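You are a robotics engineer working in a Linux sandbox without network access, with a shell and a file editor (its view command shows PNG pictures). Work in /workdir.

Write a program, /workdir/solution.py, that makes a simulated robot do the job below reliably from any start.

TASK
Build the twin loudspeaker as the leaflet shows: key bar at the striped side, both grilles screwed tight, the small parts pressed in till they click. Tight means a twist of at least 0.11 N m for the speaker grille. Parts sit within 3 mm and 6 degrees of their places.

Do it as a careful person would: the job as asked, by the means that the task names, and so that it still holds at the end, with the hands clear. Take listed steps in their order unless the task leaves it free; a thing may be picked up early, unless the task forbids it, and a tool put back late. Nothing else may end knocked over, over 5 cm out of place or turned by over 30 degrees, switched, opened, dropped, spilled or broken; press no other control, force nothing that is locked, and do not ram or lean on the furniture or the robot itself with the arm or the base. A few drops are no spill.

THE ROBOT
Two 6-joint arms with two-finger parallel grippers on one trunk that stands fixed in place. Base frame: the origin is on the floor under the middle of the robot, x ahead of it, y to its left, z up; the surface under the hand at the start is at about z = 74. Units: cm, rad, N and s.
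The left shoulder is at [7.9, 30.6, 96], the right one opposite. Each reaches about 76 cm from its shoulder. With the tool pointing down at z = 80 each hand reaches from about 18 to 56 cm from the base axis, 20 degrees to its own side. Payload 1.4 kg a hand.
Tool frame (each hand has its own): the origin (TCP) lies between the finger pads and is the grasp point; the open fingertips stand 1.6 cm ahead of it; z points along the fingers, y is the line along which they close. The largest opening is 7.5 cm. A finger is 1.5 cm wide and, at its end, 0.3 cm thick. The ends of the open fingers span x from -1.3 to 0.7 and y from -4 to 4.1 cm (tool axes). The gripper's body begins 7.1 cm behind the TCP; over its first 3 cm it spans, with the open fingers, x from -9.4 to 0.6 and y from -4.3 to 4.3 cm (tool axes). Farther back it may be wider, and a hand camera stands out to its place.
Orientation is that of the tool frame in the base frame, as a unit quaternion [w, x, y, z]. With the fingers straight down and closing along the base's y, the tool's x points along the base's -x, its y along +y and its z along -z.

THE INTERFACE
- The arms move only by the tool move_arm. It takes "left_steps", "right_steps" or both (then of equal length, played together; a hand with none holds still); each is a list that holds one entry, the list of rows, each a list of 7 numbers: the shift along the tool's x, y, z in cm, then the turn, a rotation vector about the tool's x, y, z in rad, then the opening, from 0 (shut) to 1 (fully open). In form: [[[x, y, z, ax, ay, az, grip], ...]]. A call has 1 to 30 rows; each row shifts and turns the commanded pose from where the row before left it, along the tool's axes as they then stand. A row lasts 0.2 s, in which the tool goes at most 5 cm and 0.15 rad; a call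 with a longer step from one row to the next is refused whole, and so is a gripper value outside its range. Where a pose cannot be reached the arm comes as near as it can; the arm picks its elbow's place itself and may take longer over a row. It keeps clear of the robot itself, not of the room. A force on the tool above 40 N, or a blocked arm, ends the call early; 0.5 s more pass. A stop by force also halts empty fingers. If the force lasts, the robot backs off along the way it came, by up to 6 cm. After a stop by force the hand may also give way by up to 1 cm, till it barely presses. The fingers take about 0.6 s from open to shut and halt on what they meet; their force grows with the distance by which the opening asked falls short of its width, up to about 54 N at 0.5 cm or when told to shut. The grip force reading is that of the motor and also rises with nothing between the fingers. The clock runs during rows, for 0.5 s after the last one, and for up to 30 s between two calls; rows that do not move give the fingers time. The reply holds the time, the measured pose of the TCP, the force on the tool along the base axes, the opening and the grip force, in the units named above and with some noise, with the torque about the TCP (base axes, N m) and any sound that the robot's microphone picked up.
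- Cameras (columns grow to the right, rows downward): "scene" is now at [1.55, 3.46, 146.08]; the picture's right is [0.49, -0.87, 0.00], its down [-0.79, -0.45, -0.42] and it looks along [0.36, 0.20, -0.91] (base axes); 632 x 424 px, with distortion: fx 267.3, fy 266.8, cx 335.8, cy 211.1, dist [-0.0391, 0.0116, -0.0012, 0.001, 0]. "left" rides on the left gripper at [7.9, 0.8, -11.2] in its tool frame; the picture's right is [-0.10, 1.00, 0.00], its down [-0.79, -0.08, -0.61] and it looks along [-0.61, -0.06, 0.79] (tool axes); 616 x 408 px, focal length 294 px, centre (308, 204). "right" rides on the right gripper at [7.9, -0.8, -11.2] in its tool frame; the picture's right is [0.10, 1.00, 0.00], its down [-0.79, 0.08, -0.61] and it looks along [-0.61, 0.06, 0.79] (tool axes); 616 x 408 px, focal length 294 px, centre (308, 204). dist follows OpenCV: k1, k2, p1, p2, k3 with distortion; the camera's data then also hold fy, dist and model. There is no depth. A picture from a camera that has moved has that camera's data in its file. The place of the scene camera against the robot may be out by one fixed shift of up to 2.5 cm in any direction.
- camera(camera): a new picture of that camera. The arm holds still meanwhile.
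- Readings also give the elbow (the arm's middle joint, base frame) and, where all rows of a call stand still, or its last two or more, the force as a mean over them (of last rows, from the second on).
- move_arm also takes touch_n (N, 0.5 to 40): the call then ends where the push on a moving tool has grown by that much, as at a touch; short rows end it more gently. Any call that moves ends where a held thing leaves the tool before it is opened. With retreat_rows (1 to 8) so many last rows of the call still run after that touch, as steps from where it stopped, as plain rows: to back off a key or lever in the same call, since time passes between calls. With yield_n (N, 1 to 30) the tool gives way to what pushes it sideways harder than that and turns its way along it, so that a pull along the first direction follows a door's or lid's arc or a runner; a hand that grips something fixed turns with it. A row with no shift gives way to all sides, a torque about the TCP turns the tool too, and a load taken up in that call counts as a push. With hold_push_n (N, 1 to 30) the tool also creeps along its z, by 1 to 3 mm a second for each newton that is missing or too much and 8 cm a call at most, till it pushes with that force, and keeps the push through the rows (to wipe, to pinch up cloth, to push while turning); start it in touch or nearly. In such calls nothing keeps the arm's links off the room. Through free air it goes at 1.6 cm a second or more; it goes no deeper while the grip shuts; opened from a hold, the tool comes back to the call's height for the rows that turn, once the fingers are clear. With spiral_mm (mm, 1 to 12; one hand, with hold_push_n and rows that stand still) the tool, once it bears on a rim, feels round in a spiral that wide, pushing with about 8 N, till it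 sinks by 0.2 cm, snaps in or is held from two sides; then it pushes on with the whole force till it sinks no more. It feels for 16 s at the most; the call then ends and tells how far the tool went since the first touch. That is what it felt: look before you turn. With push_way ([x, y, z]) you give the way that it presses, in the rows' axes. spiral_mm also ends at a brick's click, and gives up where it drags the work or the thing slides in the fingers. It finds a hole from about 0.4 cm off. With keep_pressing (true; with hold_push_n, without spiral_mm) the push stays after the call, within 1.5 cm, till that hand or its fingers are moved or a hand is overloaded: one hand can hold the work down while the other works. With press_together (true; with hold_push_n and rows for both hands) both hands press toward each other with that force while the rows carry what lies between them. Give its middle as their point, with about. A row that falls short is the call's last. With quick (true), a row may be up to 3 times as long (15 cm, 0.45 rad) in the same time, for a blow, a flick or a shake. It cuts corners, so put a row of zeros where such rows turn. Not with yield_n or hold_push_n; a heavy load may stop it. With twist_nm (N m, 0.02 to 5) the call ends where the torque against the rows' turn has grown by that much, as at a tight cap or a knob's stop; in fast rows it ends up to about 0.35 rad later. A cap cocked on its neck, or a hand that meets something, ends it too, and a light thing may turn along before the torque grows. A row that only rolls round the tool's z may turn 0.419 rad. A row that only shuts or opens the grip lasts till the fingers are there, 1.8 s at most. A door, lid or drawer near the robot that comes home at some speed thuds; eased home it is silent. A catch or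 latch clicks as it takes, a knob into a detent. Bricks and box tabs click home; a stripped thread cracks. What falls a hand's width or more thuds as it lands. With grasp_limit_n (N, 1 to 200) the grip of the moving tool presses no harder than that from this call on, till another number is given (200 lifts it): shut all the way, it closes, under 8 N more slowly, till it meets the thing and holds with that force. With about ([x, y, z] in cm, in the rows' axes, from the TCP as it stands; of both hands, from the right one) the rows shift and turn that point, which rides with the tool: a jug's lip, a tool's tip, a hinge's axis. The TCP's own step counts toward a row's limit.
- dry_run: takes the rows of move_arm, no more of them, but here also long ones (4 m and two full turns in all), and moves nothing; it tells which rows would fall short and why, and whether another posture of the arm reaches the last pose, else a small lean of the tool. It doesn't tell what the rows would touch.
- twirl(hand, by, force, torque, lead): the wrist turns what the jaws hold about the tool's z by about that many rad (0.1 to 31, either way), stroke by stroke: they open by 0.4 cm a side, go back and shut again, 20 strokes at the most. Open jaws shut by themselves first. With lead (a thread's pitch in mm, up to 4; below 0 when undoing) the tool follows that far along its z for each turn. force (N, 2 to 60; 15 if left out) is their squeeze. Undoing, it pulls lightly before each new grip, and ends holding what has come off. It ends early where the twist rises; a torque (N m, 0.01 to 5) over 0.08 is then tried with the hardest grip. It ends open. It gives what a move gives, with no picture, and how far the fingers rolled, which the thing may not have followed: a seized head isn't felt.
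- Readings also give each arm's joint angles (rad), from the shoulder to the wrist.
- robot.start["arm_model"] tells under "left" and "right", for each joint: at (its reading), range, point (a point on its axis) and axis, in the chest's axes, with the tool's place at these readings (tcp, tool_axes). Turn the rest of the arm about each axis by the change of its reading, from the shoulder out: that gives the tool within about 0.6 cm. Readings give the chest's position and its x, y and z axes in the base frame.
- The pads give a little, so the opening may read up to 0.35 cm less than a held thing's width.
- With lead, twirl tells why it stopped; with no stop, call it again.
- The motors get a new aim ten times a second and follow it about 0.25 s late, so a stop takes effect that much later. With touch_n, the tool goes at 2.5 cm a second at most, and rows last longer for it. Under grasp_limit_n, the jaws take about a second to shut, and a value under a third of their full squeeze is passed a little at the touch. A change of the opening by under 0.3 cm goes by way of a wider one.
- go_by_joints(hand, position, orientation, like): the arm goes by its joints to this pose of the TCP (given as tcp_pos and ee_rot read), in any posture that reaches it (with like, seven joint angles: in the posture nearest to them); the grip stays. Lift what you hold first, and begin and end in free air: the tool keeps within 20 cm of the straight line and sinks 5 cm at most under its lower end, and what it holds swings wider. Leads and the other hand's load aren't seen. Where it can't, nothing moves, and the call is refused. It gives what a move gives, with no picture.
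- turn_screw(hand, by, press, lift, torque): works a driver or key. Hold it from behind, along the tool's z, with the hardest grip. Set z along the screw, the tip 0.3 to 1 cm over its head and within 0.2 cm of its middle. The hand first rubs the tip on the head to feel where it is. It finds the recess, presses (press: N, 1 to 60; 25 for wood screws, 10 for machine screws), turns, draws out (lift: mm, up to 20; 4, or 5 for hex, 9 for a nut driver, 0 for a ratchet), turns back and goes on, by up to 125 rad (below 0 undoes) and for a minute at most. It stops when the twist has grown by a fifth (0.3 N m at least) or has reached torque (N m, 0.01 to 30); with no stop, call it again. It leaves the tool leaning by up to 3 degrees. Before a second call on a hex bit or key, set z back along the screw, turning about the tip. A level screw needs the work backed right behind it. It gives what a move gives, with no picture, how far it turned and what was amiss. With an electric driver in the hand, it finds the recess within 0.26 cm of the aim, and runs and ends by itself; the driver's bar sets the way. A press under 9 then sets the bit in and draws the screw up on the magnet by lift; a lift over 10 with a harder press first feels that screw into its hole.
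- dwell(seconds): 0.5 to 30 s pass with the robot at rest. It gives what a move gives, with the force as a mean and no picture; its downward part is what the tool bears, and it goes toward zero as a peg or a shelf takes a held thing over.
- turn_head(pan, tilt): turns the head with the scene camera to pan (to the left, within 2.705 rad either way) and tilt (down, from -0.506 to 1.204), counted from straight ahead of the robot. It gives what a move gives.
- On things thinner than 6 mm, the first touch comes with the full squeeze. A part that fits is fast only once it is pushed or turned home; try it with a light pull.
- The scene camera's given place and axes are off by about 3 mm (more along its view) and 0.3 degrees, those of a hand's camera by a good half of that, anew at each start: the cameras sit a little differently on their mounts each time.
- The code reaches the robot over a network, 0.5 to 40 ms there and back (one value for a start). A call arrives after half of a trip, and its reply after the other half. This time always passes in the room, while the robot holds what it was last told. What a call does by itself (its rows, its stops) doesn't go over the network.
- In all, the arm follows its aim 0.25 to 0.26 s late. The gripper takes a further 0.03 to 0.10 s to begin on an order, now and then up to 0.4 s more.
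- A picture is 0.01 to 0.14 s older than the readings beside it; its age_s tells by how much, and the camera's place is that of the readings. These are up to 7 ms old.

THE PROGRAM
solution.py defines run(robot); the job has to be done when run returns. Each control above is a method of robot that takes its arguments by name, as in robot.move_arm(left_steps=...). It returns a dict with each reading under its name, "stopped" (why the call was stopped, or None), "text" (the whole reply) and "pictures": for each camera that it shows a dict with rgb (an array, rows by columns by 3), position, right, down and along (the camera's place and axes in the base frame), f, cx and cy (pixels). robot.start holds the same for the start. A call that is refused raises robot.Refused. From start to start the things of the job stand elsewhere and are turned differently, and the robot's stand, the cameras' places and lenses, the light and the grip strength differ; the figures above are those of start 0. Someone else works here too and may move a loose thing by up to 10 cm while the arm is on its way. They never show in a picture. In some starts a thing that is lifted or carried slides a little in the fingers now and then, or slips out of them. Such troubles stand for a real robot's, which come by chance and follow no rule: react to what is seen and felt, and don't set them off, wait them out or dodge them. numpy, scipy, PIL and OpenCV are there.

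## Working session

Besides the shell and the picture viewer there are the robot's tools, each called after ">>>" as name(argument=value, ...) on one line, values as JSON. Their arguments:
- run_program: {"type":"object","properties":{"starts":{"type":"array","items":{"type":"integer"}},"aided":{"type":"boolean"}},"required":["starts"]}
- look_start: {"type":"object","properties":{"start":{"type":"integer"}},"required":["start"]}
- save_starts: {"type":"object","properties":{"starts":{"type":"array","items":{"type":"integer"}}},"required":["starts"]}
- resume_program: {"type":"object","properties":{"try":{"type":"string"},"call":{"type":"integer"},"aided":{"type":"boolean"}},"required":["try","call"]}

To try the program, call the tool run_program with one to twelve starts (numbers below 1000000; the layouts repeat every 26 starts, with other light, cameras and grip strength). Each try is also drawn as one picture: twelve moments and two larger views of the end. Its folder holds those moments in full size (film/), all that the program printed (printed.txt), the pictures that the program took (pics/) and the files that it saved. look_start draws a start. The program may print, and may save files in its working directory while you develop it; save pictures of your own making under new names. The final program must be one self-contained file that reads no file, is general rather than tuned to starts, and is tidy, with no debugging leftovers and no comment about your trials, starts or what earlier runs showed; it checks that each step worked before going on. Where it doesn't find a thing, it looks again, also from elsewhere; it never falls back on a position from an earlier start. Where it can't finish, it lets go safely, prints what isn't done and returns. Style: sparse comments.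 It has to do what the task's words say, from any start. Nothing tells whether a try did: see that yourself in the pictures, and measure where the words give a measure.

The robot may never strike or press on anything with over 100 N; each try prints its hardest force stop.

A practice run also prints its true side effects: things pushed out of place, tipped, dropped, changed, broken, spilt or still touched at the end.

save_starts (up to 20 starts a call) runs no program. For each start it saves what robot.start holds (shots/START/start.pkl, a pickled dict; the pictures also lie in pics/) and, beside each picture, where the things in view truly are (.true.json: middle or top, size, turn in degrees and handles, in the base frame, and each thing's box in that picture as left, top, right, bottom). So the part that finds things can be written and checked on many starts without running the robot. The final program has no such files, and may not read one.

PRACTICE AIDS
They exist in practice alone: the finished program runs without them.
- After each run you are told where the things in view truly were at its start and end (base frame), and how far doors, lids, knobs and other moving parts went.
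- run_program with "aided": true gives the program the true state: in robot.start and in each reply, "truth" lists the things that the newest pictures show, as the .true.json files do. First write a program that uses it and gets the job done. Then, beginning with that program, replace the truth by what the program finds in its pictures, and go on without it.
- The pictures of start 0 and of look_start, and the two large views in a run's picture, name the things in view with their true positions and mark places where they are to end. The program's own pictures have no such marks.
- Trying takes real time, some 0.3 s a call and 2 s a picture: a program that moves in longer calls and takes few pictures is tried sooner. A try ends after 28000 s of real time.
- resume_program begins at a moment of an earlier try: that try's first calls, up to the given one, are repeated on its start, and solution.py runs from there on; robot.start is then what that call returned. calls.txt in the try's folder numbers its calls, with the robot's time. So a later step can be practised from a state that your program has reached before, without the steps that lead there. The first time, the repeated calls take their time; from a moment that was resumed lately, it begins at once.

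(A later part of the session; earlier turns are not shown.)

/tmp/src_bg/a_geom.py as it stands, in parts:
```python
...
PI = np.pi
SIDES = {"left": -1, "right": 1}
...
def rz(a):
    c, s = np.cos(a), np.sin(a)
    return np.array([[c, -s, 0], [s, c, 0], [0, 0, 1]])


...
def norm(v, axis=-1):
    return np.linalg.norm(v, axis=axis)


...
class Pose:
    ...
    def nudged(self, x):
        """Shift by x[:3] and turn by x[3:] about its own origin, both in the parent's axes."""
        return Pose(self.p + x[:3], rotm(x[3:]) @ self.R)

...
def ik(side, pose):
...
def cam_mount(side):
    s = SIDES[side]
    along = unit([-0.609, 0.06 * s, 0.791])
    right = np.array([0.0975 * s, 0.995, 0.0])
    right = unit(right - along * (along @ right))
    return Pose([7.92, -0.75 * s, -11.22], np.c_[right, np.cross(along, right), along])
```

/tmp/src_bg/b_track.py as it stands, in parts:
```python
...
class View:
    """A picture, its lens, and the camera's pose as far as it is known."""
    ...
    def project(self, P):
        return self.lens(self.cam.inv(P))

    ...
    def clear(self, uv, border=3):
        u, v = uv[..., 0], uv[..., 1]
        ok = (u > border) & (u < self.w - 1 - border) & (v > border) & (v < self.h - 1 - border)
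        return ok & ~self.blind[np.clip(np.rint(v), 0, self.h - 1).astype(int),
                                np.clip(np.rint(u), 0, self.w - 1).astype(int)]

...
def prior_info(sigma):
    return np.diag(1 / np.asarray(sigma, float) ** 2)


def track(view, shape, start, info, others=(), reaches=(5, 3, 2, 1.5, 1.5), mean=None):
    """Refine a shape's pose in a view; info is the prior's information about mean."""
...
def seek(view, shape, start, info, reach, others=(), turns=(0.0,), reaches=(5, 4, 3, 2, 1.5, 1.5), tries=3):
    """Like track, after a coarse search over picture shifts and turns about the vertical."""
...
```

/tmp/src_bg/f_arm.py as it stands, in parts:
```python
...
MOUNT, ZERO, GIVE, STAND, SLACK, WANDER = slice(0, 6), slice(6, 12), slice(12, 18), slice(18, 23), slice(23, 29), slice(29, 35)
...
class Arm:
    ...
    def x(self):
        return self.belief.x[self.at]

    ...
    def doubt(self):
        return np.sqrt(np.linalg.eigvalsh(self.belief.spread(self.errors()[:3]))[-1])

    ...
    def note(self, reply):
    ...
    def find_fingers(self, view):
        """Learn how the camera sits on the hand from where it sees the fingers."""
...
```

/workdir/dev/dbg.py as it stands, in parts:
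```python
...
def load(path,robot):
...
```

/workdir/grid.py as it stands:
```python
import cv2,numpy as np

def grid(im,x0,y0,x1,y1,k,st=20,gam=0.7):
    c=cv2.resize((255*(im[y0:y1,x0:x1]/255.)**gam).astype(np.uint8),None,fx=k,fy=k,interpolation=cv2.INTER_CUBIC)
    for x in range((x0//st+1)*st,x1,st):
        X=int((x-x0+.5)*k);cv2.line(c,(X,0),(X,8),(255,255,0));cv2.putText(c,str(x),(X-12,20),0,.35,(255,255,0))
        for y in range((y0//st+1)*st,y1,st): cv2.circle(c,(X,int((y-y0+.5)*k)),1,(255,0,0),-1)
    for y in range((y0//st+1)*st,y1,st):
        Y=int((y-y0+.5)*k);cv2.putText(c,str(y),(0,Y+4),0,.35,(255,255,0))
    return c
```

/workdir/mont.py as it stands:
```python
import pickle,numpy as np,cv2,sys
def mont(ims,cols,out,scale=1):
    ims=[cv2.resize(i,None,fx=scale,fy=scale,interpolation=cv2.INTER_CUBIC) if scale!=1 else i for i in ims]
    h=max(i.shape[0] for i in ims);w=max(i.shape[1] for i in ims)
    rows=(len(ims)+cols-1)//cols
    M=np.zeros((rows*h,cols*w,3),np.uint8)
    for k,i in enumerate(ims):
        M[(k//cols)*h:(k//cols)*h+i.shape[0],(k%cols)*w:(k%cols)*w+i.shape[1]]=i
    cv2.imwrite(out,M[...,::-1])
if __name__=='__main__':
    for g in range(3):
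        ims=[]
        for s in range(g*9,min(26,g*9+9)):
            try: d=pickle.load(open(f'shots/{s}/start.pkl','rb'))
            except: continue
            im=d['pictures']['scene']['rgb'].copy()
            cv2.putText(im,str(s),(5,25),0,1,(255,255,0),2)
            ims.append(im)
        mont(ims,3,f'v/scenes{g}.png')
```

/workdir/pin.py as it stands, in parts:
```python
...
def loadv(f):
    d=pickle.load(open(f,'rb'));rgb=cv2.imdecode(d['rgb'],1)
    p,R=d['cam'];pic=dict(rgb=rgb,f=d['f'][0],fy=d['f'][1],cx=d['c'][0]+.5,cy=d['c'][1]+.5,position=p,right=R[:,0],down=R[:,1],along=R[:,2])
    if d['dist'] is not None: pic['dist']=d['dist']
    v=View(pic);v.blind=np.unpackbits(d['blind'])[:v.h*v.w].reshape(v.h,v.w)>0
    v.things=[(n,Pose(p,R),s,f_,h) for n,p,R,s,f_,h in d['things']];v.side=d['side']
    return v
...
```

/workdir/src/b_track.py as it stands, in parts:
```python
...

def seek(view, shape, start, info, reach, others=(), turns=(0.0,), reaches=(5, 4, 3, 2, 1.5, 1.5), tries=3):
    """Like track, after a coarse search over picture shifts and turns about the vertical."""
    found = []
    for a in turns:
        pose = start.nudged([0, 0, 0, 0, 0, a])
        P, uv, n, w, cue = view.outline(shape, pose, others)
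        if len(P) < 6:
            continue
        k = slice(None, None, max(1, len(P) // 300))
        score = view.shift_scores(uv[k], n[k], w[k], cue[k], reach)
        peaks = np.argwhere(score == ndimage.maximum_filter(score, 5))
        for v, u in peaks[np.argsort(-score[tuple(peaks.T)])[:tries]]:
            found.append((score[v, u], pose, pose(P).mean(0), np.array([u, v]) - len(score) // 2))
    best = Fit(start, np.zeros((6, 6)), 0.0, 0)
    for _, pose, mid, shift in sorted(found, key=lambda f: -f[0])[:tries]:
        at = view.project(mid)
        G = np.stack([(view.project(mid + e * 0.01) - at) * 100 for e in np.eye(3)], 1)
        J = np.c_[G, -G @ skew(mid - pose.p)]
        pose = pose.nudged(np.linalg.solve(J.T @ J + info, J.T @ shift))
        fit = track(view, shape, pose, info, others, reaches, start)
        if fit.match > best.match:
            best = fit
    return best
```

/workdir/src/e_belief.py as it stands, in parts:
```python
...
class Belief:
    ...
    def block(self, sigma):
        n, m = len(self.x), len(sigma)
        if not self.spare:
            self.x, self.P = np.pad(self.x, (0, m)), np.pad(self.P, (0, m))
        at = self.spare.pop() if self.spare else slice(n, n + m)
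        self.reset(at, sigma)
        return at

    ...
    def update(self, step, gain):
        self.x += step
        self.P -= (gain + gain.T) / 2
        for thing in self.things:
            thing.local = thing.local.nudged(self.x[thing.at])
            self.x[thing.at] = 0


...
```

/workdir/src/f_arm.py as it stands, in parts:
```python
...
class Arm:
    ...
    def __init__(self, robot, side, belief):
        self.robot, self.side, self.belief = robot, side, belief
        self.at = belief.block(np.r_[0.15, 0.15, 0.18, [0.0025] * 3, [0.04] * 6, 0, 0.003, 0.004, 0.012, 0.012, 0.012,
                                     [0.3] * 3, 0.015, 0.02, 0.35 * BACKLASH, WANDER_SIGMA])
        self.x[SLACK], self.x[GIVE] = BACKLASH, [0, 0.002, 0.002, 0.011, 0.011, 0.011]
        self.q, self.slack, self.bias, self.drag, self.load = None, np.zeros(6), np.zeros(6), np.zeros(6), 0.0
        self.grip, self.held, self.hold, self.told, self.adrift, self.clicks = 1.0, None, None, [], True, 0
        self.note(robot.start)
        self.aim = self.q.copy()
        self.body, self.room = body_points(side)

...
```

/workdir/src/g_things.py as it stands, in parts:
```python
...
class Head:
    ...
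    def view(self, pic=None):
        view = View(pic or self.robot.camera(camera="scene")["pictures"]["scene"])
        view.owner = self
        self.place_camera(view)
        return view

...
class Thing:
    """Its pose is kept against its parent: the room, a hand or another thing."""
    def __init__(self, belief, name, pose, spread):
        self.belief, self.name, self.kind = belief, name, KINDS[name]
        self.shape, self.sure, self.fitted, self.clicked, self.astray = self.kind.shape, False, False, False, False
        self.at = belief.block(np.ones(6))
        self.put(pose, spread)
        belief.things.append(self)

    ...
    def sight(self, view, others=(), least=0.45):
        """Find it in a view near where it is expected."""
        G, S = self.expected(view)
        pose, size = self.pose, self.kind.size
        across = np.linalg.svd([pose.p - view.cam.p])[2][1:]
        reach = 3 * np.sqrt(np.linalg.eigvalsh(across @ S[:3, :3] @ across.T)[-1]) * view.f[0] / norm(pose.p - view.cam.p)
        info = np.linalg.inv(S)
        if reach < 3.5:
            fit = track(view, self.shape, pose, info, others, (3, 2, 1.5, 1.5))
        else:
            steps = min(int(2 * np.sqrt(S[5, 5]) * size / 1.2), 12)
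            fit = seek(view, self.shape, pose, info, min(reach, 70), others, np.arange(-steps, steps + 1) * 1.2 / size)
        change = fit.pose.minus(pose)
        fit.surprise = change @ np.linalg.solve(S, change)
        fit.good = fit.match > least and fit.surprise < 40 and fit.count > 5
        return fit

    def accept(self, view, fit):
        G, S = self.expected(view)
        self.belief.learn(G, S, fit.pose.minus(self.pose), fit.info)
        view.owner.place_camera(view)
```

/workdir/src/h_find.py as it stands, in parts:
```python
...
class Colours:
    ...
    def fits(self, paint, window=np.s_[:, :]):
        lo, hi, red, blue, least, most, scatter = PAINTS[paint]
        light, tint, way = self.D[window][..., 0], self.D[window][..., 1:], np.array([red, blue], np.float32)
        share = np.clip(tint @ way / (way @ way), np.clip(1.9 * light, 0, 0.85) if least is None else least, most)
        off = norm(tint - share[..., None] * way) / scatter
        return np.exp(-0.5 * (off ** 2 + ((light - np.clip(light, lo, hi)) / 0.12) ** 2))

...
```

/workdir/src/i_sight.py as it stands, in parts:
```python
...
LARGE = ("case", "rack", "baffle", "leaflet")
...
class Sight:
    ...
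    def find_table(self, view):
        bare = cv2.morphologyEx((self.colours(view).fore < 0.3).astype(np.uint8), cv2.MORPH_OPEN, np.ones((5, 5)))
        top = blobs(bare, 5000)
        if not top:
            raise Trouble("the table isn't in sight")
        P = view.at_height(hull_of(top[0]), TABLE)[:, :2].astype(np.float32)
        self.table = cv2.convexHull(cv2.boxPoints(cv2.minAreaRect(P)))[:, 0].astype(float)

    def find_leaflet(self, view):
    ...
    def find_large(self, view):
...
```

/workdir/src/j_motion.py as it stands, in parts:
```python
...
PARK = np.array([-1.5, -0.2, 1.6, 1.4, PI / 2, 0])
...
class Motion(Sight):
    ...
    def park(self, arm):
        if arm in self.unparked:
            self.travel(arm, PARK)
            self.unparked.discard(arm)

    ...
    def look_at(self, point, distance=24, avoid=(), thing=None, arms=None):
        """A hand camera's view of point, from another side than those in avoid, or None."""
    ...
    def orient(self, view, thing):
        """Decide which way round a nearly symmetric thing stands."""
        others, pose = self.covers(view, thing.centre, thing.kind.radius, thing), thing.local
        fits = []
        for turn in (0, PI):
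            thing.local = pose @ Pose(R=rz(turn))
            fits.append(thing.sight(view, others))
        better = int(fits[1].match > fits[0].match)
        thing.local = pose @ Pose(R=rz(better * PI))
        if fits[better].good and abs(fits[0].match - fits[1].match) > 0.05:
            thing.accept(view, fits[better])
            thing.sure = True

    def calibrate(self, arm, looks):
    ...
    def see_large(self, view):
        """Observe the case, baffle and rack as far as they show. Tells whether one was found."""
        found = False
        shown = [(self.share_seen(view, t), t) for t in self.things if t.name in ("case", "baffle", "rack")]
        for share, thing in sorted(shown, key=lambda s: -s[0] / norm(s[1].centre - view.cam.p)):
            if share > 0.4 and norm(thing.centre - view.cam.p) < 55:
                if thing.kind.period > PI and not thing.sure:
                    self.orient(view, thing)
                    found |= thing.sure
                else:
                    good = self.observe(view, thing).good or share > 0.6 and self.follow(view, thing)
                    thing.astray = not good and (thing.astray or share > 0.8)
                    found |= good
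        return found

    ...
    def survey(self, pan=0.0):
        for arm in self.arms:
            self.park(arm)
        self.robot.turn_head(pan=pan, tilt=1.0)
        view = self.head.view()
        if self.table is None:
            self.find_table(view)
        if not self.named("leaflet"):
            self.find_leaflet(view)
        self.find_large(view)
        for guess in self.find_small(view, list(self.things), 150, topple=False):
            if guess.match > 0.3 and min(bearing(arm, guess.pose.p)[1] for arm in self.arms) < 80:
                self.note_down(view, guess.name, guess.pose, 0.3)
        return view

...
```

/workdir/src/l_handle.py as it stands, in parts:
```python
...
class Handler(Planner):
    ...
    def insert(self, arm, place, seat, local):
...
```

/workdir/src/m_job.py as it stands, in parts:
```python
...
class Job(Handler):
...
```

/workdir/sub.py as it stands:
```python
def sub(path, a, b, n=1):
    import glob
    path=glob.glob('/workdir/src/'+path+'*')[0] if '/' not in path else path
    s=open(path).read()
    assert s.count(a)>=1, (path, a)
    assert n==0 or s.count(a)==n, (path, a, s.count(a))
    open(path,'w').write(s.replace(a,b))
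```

View /workdir/v/a.png

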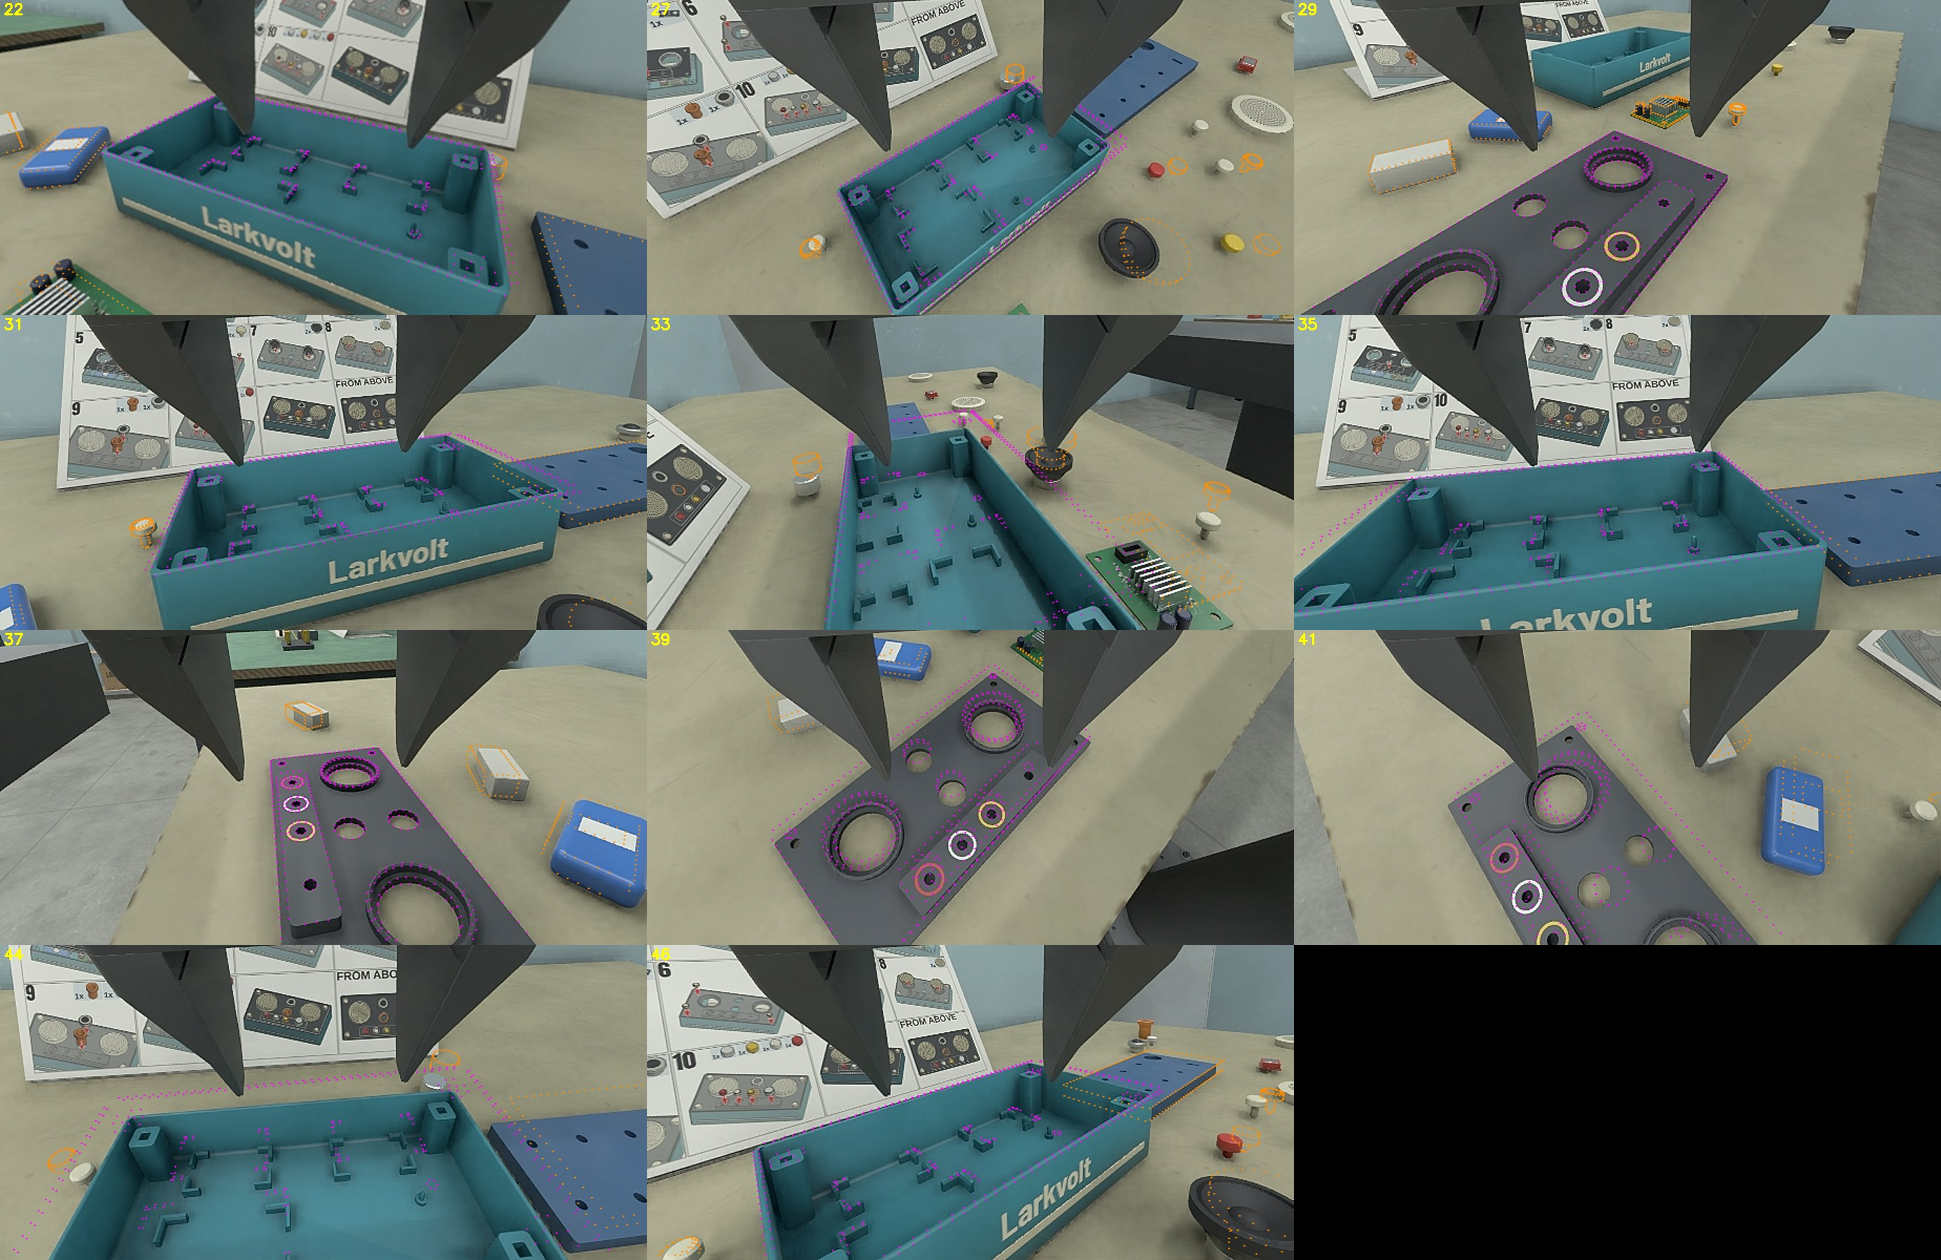

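```bash
cd /workdir && cat lib.py; cat runs/032_start28/pics/027_left.json; cat > cal.py <<'E'
# offline replay of the calibration views of a run
from lib import *
import json,os
def pic(f):
    d=json.load(open(f[:-4]+'.json'));d['rgb']=cv2.imread(f)[...,::-1];return d
def reading(side,p):
    tool=View(p).told@cam_mount(side).inv;q=ik(side,tool)
    return {side+'_joint angles':np.insert(q,2,0),side+'_tcp_pos':tool.p,side+'_ee_rot':np.roll(Rotation.from_matrix(tool.R).as_quat(),1),
            side+'_gripper_width':7.5,side+'_force':[0,0,0],side+'_ft_torque':[0,0,0],'text':''}
class Fake:
    n=0
    def __init__(s,d):
        s.start={'pictures':{k:pic(d+'/pics/000_%s.png'%k) for k in ('left','right','scene')}}
        for k in SIDES: s.start.update(reading(k,s.start['pictures'][k]))
def setup(d):
    W=Job(Fake(d));fs=sorted(glob.glob(d+'/pics/*.png'),key=lambda f:int(os.path.basename(f).split('_')[0]))[3:]
    for a in W.arms: a.find_fingers(a.view(W.robot.start['pictures'][a.side]));a.q=PARK.copy()
    sc=[i for i,f in enumerate(fs) if 'scene' in f]
    v=W.head.view(pic(fs[sc[0]]));W.find_table(v);W.find_leaflet(v);W.find_large(v)
    i0=next(i for i,f in enumerate(fs) if 'scene' not in f);i1=next(i for i in sc+[len(fs)] if i>i0)
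    return W,fs[i0:min(i1,i0+22)]
def views(W,fs):
    for f in fs:
        side='left' if 'left' in f else 'right';arm=W.arms[side=='right'];p=pic(f)
        W.arms[side!='right'].q=PARK.copy();arm.note(reading(side,p));yield f,arm,arm.view(p)
if __name__=='__main__':
    _s=Thing.sight;LOG=[]
    def sight(self,*a,**k):
        f=_s(self,*a,**k);LOG.append('%s %.2f/%d s%.0f%s'%(self.name[:2],f.match,f.count,f.surprise,'' if f.good else 'x'));return f
    Thing.sight=sight
    for d in sys.argv[1:]:
        W,fs=setup('runs/'+d);print('==',d);t=time.time()
        for f,arm,v in views(W,fs):
            LOG.clear();r=W.see_large(v);print(os.path.basename(f)[:5],r,'| '.join(LOG),'doubt %.2f'%arm.doubt())
        for a in W.arms: print(np.degrees(a.x[ZERO]).round(1))
        print('%.0fs'%(time.time()-t))
E
python cal.py 032_start28 032_start32
```

```text
import glob,pickle,time,sys
for _f in sorted(glob.glob('/workdir/src/*.py')): exec(compile(open(_f).read(),_f,'exec'))
from mont import mont
from grid import grid
np.set_printoptions(precision=2,suppress=True,linewidth=170)
def draw(view,items,k=2,box=None,gam=.7,flip=True):
    im=cv2.resize((255*(view.rgb/255.)**gam).astype(np.uint8),None,fx=k,fy=k,interpolation=cv2.INTER_CUBIC)
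    for it in items:
        P,uv,n,w,cue=view.outline(*it)
        for u in uv: cv2.circle(im,tuple(np.rint(((u+.5)*k-.5)*8).astype(int)),6,(255,60,0),-1,cv2.LINE_AA,3)
    if box is not None:
        x0,y0,x1,y1=[int(max(0,b)*k) for b in box];im=im[y0:y1,x0:x1]
    return im[::-1,::-1].copy() if flip else im
def rectify(view,pose,z,hx,hy,k=60,gam=.7,st=1):
    xs=np.arange(-hx,hx,1/k);ys=np.arange(hy,-hy,-1/k)
    X,Y=np.meshgrid(xs,ys);uv=view.project(pose(np.stack([X,Y,np.full_like(X,z)],-1)))
    im=cv2.remap((255*(view.rgb/255.)**gam).astype(np.uint8),uv.astype(np.float32),None,cv2.INTER_CUBIC)
    for x in np.arange(-int(hx),hx,st):
        for y in np.arange(-int(hy),hy,st):
            cv2.circle(im,(int(round((x+hx)*k)),int(round((hy-y)*k))),2 if x*y==0 else 1,(255,0,0),-1)
    return im
def bundle(make,th,views,poses,free,reaches=(4,3,2,2,1.5,1.5),psig=(1,1,1,.1,.1,.1),tsig=.2,others=None):
    th=dict(th);th0=dict(th);poses=list(poses);p0=list(poses);m=len(free)
    for reach in reaches:
        S=make(**th);D=[make(**{**th,k:th[k]+1e-5}) for k in free]
        N=m+6*len(views);H=np.zeros((N,N));b=np.zeros(N);rs=[]
        for i,(v,pose) in enumerate(zip(views,poses)):
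            eye=pose.inv(v.cam.p);PA=S.edges(eye)[0]
            P,uv,n,w,cue=v.outline(S,pose,others[i] if others else ())
            from scipy.spatial import cKDTree
            idx=cKDTree(PA).query(P)[1]
            d,g=v.snap(uv,n,cue,reach);X=pose(P)
            dn=np.stack([((v.project(X+e*.01)-uv)*n).sum(1)*100 for e in np.eye(3)],1)
            J=np.zeros((len(P),N));J[:,m+6*i:m+6*i+6]=np.c_[dn,np.cross(X-pose.p,dn)]
            for j,Sd in enumerate(D):
                Pd=Sd.edges(eye)[0]
                if len(Pd)==len(PA): J[:,j]=((((Pd-PA)[idx]*1e5)@pose.R.T)*dn).sum(1)
            k=w*g*g/(g*g+25)/(1+(d/max(.5*reach,.6))**2)**2/.25
            H+=J.T@(J*k[:,None]);b+=J.T@(k*d);rs.append((w*g*g/(g*g+4)*np.exp(-(d/.9)**2)).sum()/w.sum())
            I=prior_info(psig);H[m+6*i:m+6*i+6,m+6*i:m+6*i+6]+=I;b[m+6*i:m+6*i+6]+=I@p0[i].minus(pose)
        for j,k in enumerate(free): H[j,j]+=1/tsig**2;b[j]+=(th0[k]-th[k])/tsig**2
        x=np.linalg.solve(H,b)
        for j,k in enumerate(free): th[k]+=x[j]
        poses=[p.nudged(x[m+6*i:m+6*i+6]) for i,p in enumerate(poses)]
    sd=np.sqrt(np.diag(np.linalg.inv(H)))
    print('match',np.array(rs));print(', '.join(f'{k}={th[k]:.3f}({sd[j]:.3f})' for j,k in enumerate(free)))
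    return th,poses
def hview(r,side,w=7.5):
    v=View(r['pictures'][side]);v.blind=gripper_mask(v,cam_mount(side),w);return v
== 032_start28
015_r True ca 0.50/528 s3| ca 0.33/535 s2x| ba 0.61/370 s34| ba 0.27/516 s5x doubt 0.82
018_r True ba 0.71/809 s35 doubt 0.68
021_r True ca 0.71/412 s23| ra 0.90/75 s4| ba 0.68/261 s6 doubt 0.46
024_r True ba 0.71/662 s5 doubt 0.58
026_r True ba 0.74/799 s2 doubt 0.57
029_r True ca 0.77/559 s10 doubt 0.51
036_l True ca 0.50/577 s3| ra 0.04/98 s0x doubt 0.38
039_l True ba 0.86/741 s12| ca 0.71/196 s4 doubt 0.39
041_l True ca 0.66/567 s46x| ca 0.50/570 s14x| ra 0.89/72 s10 doubt 0.37
044_l False ca 0.24/412 s5x| ca 0.16/372 s16x doubt 0.38
047_l False ca 0.15/594 s7x| ca 0.22/576 s6x doubt 0.38
049_l True ba 0.83/733 s16 doubt 0.32
052_l True ba 0.81/992 s28 doubt 0.32
054_l True ba 0.82/709 s28 doubt 0.33
058_l False ca 0.13/460 s11x| ca 0.42/443 s4x doubt 0.35
061_l True ca 0.49/521 s21| ra 0.89/82 s5 doubt 0.32
[-1.1 -0.4  0.7  2.8  1.1 -0.7]
[ 1.7  1.2  0.4 -0.9 -0.1  2.3]
8s
== 032_start32
015_r True ba 0.81/864 s2| ba 0.37/936 s1x| ca 0.83/432 s3| ca 0.51/407 s1 doubt 0.79
017_r True ba 0.77/900 s3| ca 0.78/197 s1 doubt 0.55
020_r True ca 0.75/498 s4 doubt 0.72
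022_r True ca 0.78/561 s0 doubt 0.75
025_r True ca 0.77/536 s2 doubt 0.72
027_r True ca 0.78/518 s1 doubt 0.74
033_l True ba 0.80/862 s3| ca 0.85/248 s1 doubt 0.39
035_l True ba 0.80/875 s3| ca 0.73/187 s1| ra 0.90/43 s0 doubt 0.33
038_l True ca 0.71/491 s3| ra 0.92/63 s6 doubt 0.37
040_l True ba 0.82/766 s2| ca 0.77/210 s1| ra 0.93/90 s4 doubt 0.28
043_l True ca 0.80/488 s1 doubt 0.34
046_l True ca 0.77/437 s2| ba 0.83/572 s2| ra 0.93/36 s0 doubt 0.35
[ 0.3  0.3 -0.4  1.1  1.7  3.5]
[-0.5 -0.2  0.5  0.5 -1.6 -3.6]
6scat: runs/032_start28/pics/027_left.json: No such file or directory
```

```bash
cd /workdir && python - <<'E'
from sub import sub
sub('b_','''def seek(view, shape, start, info, reach, others=(), turns=(0.0,), reaches=(5, 4, 3, 2, 1.5, 1.5), tries=3):
    """Like track, after a coarse search over picture shifts and turns about the vertical."""
    found = []
    for a in turns:
        pose = start.nudged([0, 0, 0, 0, 0, a])
''','''def seek(view, shape, start, info, reach, others=(), nudges=np.zeros((1, 6)), reaches=(5, 4, 3, 2, 1.5, 1.5), tries=3):
    """Like track, after a coarse search over picture shifts for each of the nudged poses."""
    found = []
    for nudge in nudges:
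        pose = start.nudged(nudge)
''')
sub('g_','''            fit = seek(view, self.shape, pose, info, min(reach, 70), others, np.arange(-steps, steps + 1) * 1.2 / size)
''','''            turns = np.outer(np.arange(-steps, steps + 1), [0, 0, 0, 0, 0, 1.2 / size])
            fit = seek(view, self.shape, pose, info, min(reach, 70), others, turns)
        if self.name in LARGE and view.dist is None:
            least = max(least, 0.62 if reach > 12 else 0.54)
            if reach > 6 and fit.match < 0.68 and fit.count > 100:
                nudges = np.random.default_rng(0).multivariate_normal(np.zeros(6), 1.5 * S, 20)
                nudges[:, :3] -= nudges[:, :3] @ across.T @ across
                fit = max(fit, seek(view, self.shape, pose, info, min(reach, 70), others, nudges, tries=5), key=lambda f: f.match)
''')
E
python cal.py 032_start28 032_start41 032_start42 > /tmp/c1 & cd /workdir; python cal.py 030_start0 030_start5 030_start7 030_start14 > /tmp/c2; wait; cat /tmp/c1 /tmp/c2
```

```text
== 032_start28
015_r True ca 0.73/521 s2| ca 0.66/508 s2| ba 0.73/381 s1| ba 0.32/539 s1x doubt 0.81
018_r True ba 0.72/810 s2 doubt 0.68
021_r True ca 0.75/411 s1| ba 0.70/262 s0 doubt 0.51
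024_r True ba 0.71/662 s1 doubt 0.68
026_r True ba 0.74/800 s1 doubt 0.66
029_r True ca 0.78/558 s1 doubt 0.59
036_l True ca 0.85/569 s4| ra 0.95/101 s1 doubt 0.36
039_l True ba 0.86/742 s22| ca 0.75/199 s1 doubt 0.35
041_l True ca 0.73/567 s9| ra 0.83/91 s11 doubt 0.32
044_l True ca 0.76/385 s1 doubt 0.33
047_l True ca 0.72/607 s4 doubt 0.32
049_l True ba 0.84/732 s4 doubt 0.30
052_l True ba 0.85/991 s1 doubt 0.31
054_l True ba 0.84/713 s4 doubt 0.33
058_l True ca 0.78/472 s13| ra 0.89/103 s4 doubt 0.33
061_l True ca 0.70/520 s1| ra 0.91/88 s2 doubt 0.31
[-0.5  0.5 -0.6  6.3  1.5 -0.6]
[ 0.8  0.2 -0.2  0.7 -0.2  1.8]
11s
== 032_start41
018_r True ca 0.79/518 s2| ca 0.67/543 s2 doubt 0.87
025_r True ba 0.69/833 s3| ba 0.37/910 s3x doubt 0.63
027_r True ba 0.70/745 s1 doubt 0.63
030_r True ca 0.70/496 s2 doubt 0.61
032_r True ba 0.73/823 s2 doubt 0.60
035_r True ba 0.72/829 s0 doubt 0.60
041_l True ba 0.83/820 s3 doubt 0.53
043_l True ca 0.79/414 s2| ra 0.87/75 s6 doubt 0.36
046_l True ba 0.81/974 s1 doubt 0.32
048_l True ba 0.83/1041 s1 doubt 0.32
051_l True ca 0.71/476 s2| ra 0.88/111 s3 doubt 0.34
053_l True ba 0.82/758 s4 doubt 0.30
[ 0.4  0.4 -0.2 -3.1 -0.6 -1.4]
[-1.1  0.5  0.3 -1.3 -1.8 -1. ]
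9s
== 032_start42
015_r True ca 0.80/514 s2| ca 0.56/480 s4x| ba 0.78/304 s1| ba 0.44/372 s1x doubt 0.82
017_r True ca 0.77/495 s0| ba 0.77/414 s7 doubt 0.64
020_r True ca 0.21/550 s10x| ca 0.75/501 s10 doubt 0.63
022_r True ca 0.29/390 s14x| ca 0.76/358 s3| ba 0.75/486 s1 doubt 0.59
025_r True ba 0.82/796 s2 doubt 0.63
027_r True ca 0.72/435 s1 doubt 0.57
030_r True ca 0.74/464 s2| ba 0.77/540 s1 doubt 0.58
032_r True ba 0.83/887 s1 doubt 0.63
038_l True ca 0.79/554 s1| ra 0.93/218 s2 doubt 0.35
040_l True ba 0.73/708 s1 doubt 0.35
043_l True ba 0.88/757 s1| ca 0.67/121 s0 doubt 0.30
045_l True ca 0.72/525 s1| ra 0.91/141 s5 doubt 0.33
048_l True ba 0.79/1044 s1 doubt 0.32
050_l True ca 0.73/546 s1| ra 0.90/179 s2 doubt 0.32
[-0.2 -0.2 -0.2 -0.8 -0.5 -0.9]
[ 0.4  0.9 -0.9 -0.6  1.8 -1.8]
11s
== 030_start0
013_r True ra 0.88/248 s4| ca 0.62/186 s2x| ca 0.71/178 s2 doubt 0.79
015_r True ra 0.81/202 s5| ca 0.66/251 s5 doubt 0.67
018_r True ra 0.88/119 s9| ca 0.57/166 s2 doubt 0.64
020_r True ra 0.82/217 s6| ca 0.64/201 s8 doubt 0.60
023_r True ca 0.71/450 s6| ba 0.72/182 s0| ba 0.38/174 s0x doubt 0.56
025_r False ca 0.15/364 s7x| ca 0.62/355 s10x doubt 0.53
028_r True ra 0.82/224 s40| ca 0.22/107 s2x doubt 0.49
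041_l True ca 0.85/518 s27| ba 0.10/780 s0x| ba 0.81/759 s6| ra 0.01/224 s0x| ra 0.93/209 s9 doubt 0.48
044_l True ba 0.82/916 s44x| ba 0.82/916 s6| ca 0.59/218 s11 doubt 0.44
046_l True ba 0.83/704 s27 doubt 0.45
049_l True ca 0.82/406 s9 doubt 0.33
051_l True ba 0.77/966 s10 doubt 0.42
054_l True ba 0.82/662 s9 doubt 0.38
056_l True ba 0.67/1074 s17 doubt 0.41
059_l False  doubt 0.47
061_l True ba 0.88/729 s9 doubt 0.37
064_l True ba 0.86/485 s13 doubt 0.44
067_l False  doubt 0.45
069_l False  doubt 0.42
072_l True ca 0.89/337 s9 doubt 0.36
075_l True ca 0.79/347 s9| ra 0.74/128 s6 doubt 0.27
077_l False  doubt 0.35
[ 2.5  0.1  0.5 -0.8  1.1 -2.7]
[-2.6  1.9 -0.5  5.8  0.8  4.5]
12s
== 030_start5
013_r True ra 0.92/170 s3| ca 0.67/118 s3| ca 0.66/106 s3 doubt 0.89
015_r True ra 0.70/258 s7 doubt 0.91
018_r True ca 0.77/478 s5| ca 0.67/471 s5| ba 0.72/464 s1| ba 0.42/458 s1x doubt 0.58
021_r True ca 0.74/570 s2 doubt 0.59
023_r True ca 0.77/476 s1| ba 0.70/339 s0 doubt 0.56
025_r True ca 0.73/462 s2| ba 0.70/510 s0 doubt 0.54
030_l True ba 0.71/956 s2| ca 0.68/323 s1 doubt 0.52
033_l True ca 0.74/372 s1 doubt 0.35
035_l True ca 0.67/580 s3| ra 0.88/75 s11 doubt 0.35
038_l True ba 0.81/886 s0 doubt 0.33
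040_l True ca 0.68/605 s1 doubt 0.34
043_l True ba 0.71/856 s1 doubt 0.31
045_l False  doubt 0.41
048_l False  doubt 0.47
051_l False  doubt 0.53
054_l False  doubt 0.49
056_l False  doubt 0.49
060_l False  doubt 0.47
064_l False  doubt 0.40
066_l True ca 0.73/454 s0 doubt 0.34
069_l True ca 0.57/294 s1 doubt 0.40
071_l True ca 0.69/340 s5 doubt 0.37
[ 0.4  0.1 -0.2  0.2  1.3  1.9]
[-0.2  1.7 -1.   1.8  0.5  1.1]
11s
== 030_start7
013_r True ca 0.73/414 s1| ca 0.68/397 s1 doubt 0.82
015_r True ca 0.75/461 s2 doubt 0.89
018_r True ca 0.76/503 s1 doubt 0.85
020_r True ca 0.72/484 s1 doubt 0.90
023_r True ca 0.63/487 s2| ra 0.87/160 s3 doubt 0.72
025_r True ca 0.71/545 s1| ba 0.67/534 s1| ba 0.41/496 s1x doubt 0.55
031_l True ba 0.84/855 s3| ca 0.69/247 s2 doubt 0.60
033_l True ca 0.70/550 s5| ra 0.91/104 s2 doubt 0.36
036_l True ba 0.86/1035 s5 doubt 0.43
038_l True ba 0.79/919 s3 doubt 0.40
041_l True ba 0.75/718 s1 doubt 0.41
043_l True ba 0.87/984 s1| ca 0.63/203 s0 doubt 0.41
046_l True ba 0.72/522 s1| ca 0.77/176 s1 doubt 0.34
048_l True ba 0.81/853 s4| ca 0.69/345 s1 doubt 0.35
051_l True ba 0.66/356 s1 doubt 0.29
053_l False  doubt 0.29
056_l True ca 0.70/349 s1 doubt 0.38
058_l True ca 0.71/418 s2 doubt 0.37
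061_l True ra 0.92/178 s1| ca 0.77/245 s2 doubt 0.28
066_r False  doubt 0.39
068_r True ra 0.89/148 s12 doubt 0.38
071_r True ra 0.95/150 s0 doubt 0.31
[ 0.8  0.2 -0.7 -0.1  1.5  0.4]
[-0.4  1.2 -0.4  2.4 -0.2  0.8]
10s
== 030_start14
014_r True ca 0.77/494 s1| ca 0.68/474 s1| ba 0.77/254 s0| ba 0.47/261 s0x doubt 0.82
017_r True ca 0.73/494 s0| ba 0.72/422 s0 doubt 0.67
019_r True ca 0.73/390 s1 doubt 0.56
021_r True ca 0.73/506 s2 doubt 0.65
024_r True ba 0.78/806 s5 doubt 0.62
026_r True ca 0.71/534 s1 doubt 0.60
032_l True ba 0.81/786 s2 doubt 0.59
034_l True ca 0.76/563 s3 doubt 0.35
037_l True ba 0.86/884 s2 doubt 0.38
039_l True ca 0.76/377 s3| ra 0.84/38 s4 doubt 0.34
042_l True ba 0.87/928 s1 doubt 0.34
044_l True ba 0.81/808 s4 doubt 0.33
047_l False  doubt 0.41
049_l False  doubt 0.42
052_l True ca 0.75/336 s0 doubt 0.34
054_l False  doubt 0.29
057_l True ca 0.80/282 s3 doubt 0.27
062_r True ra 0.93/168 s4 doubt 0.29
064_r True ra 0.92/189 s1 doubt 0.36
067_r False  doubt 0.40
069_r True ra 0.90/111 s1 doubt 0.27
073_r False  doubt 0.29
[-0.   0.3 -0.2 -1.  -0.6  3.7]
[ 0.4  1.5 -0.4 -0.9  0.7 -0.2]
6s
```

```bash
cd /workdir && python - <<'E'
from sub import sub
sub('f_','[0.04] * 6, 0, 0.003','0.016, 0.022, 0.016, 0.05, 0.035, 0.05, 0, 0.003')
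sub('j_','''        """Decide which way round a nearly symmetric thing stands."""''','''        """Observe a nearly symmetric thing, and weigh up which way round it stands."""''')
sub('j_','''        better = int(fits[1].match > fits[0].match)
        thing.local = pose @ Pose(R=rz(better * PI))
        if fits[better].good and abs(fits[0].match - fits[1].match) > 0.05:
            thing.accept(view, fits[better])
            thing.sure = True
''','''        flip = int(fits[1].match > fits[0].match)
        best, half = fits[flip], Pose(R=rz(PI))
        thing.local = pose @ half if flip and best.good else pose
        if best.good:
            other = track(view, thing.shape, best.pose @ half, prior_info([0.05] * 3 + [0.005] * 3), others, (2, 1.5, 1.5))
            lead = (best.match - other.match) * best.count + (1 - 2 * flip) * thing.lead
            thing.accept(view, best)
            thing.local = thing.local @ half if lead < 0 else thing.local
            thing.lead, thing.sure = abs(lead), abs(lead) > 70
        return best.good
''')
sub('j_','''                    self.orient(view, thing)
                    found |= thing.sure
''','''                    found |= self.orient(view, thing)
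''')
sub('g_','''        self.at = belief.block(np.ones(6))
''','''        self.at, self.lead = belief.block(np.ones(6)), 0.0
''')
sub('m_','''        for arm in self.arms:
            self.park(arm)
        change =''','''        for thing in large:
            eyes = []
            while good and thing.kind.period > PI and not thing.sure:
                view = len(eyes) < 5 and self.look_at(thing.centre, 25, eyes, thing)
                good = bool(view)
                if view:
                    eyes.append(view.cam.p)
                    self.see_large(view)
        for arm in self.arms:
            self.park(arm)
        change =''')
E
sed -i "s/'doubt %.2f'%arm.doubt())/'doubt %.2f'%arm.doubt(),[int(t.lead) for t in W.things if t.name in('case','baffle')])/" cal.py
(python cal.py 032_start28 030_start5 030_start7 | grep -v False | cut -c1-130 | awk '/^==/{n=0} n++<6' ) & python - <<'E'
import cv2,pickle,numpy as np
from mont import mont
from pin import loadv
ims=[];ims2=[]
d='runs/032_start32'
for n in (574,602,606,608,610):
    v=loadv(d+'/v%04d.pkl'%n)
    t=[t for t in v.things if t[0]=='driver' and t[1].p[2]>75.5]
    t=min(t,key=lambda t:np.linalg.norm(t[1].p[:2]-([43.7,15.2] if n==574 else [31.3,18.4])))
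    u,w=np.rint(v.project(t[1]([0,0,3]))).astype(int)
    raw=(255*(v.rgb/255.)**.55).astype(np.uint8);o=cv2.imread(d+'/o%04d.jpg'%n)[::-1,::-1,::-1]
    a=cv2.resize(cv2.getRectSubPix(raw,(150,150),(float(u),float(w))),None,fx=2.5,fy=2.5,interpolation=cv2.INTER_CUBIC)[::-1,::-1]
    b=cv2.resize(cv2.getRectSubPix(np.ascontiguousarray(o),(225,225),(u*1.5,w*1.5)),(375,375),interpolation=cv2.INTER_CUBIC)[::-1,::-1]
    ims.append(np.vstack([a,b]))
mont(ims,5,'v/a.png')
E
wait
```

```text
== 032_start28
015_r True ca 0.73/521 s2| ca 0.66/508 s2| ba 0.73/381 s1| ba 0.32/539 s1x doubt 0.63 [32, 155]
018_r True ba 0.72/810 s2 doubt 0.59 [32, 155]
021_r True ca 0.75/411 s1| ca 0.75/372 s1| ba 0.70/262 s0 doubt 0.46 [32, 155]
024_r True ba 0.71/662 s1 doubt 0.59 [32, 155]
026_r True ba 0.74/800 s1 doubt 0.58 [32, 155]
== 030_start5
013_r True ra 0.92/172 s4| ca 0.67/118 s3| ca 0.66/106 s3 doubt 0.62 [0, 0]
015_r True ra 0.72/258 s17 doubt 0.57 [0, 0]
018_r True ca 0.77/478 s14| ca 0.67/470 s14| ba 0.72/464 s1| ba 0.41/459 s1x doubt 0.52 [43, 141]
021_r True ca 0.74/569 s6| ca 0.72/510 s6 doubt 0.52 [53, 141]
023_r True ca 0.76/475 s1| ca 0.74/433 s2| ba 0.71/338 s1 doubt 0.50 [62, 141]
== 030_start7
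013_r True ca 0.73/414 s1| ca 0.68/397 s1 doubt 0.66 [21, 0]
015_r True ca 0.74/461 s2| ca 0.68/408 s2 doubt 0.69 [50, 0]
018_r True ca 0.76/502 s1| ca 0.63/515 s1 doubt 0.66 [115, 0]
020_r True ca 0.72/484 s1 doubt 0.69 [115, 0]
023_r True ca 0.62/487 s2| ra 0.87/160 s3 doubt 0.60 [115, 0]
```

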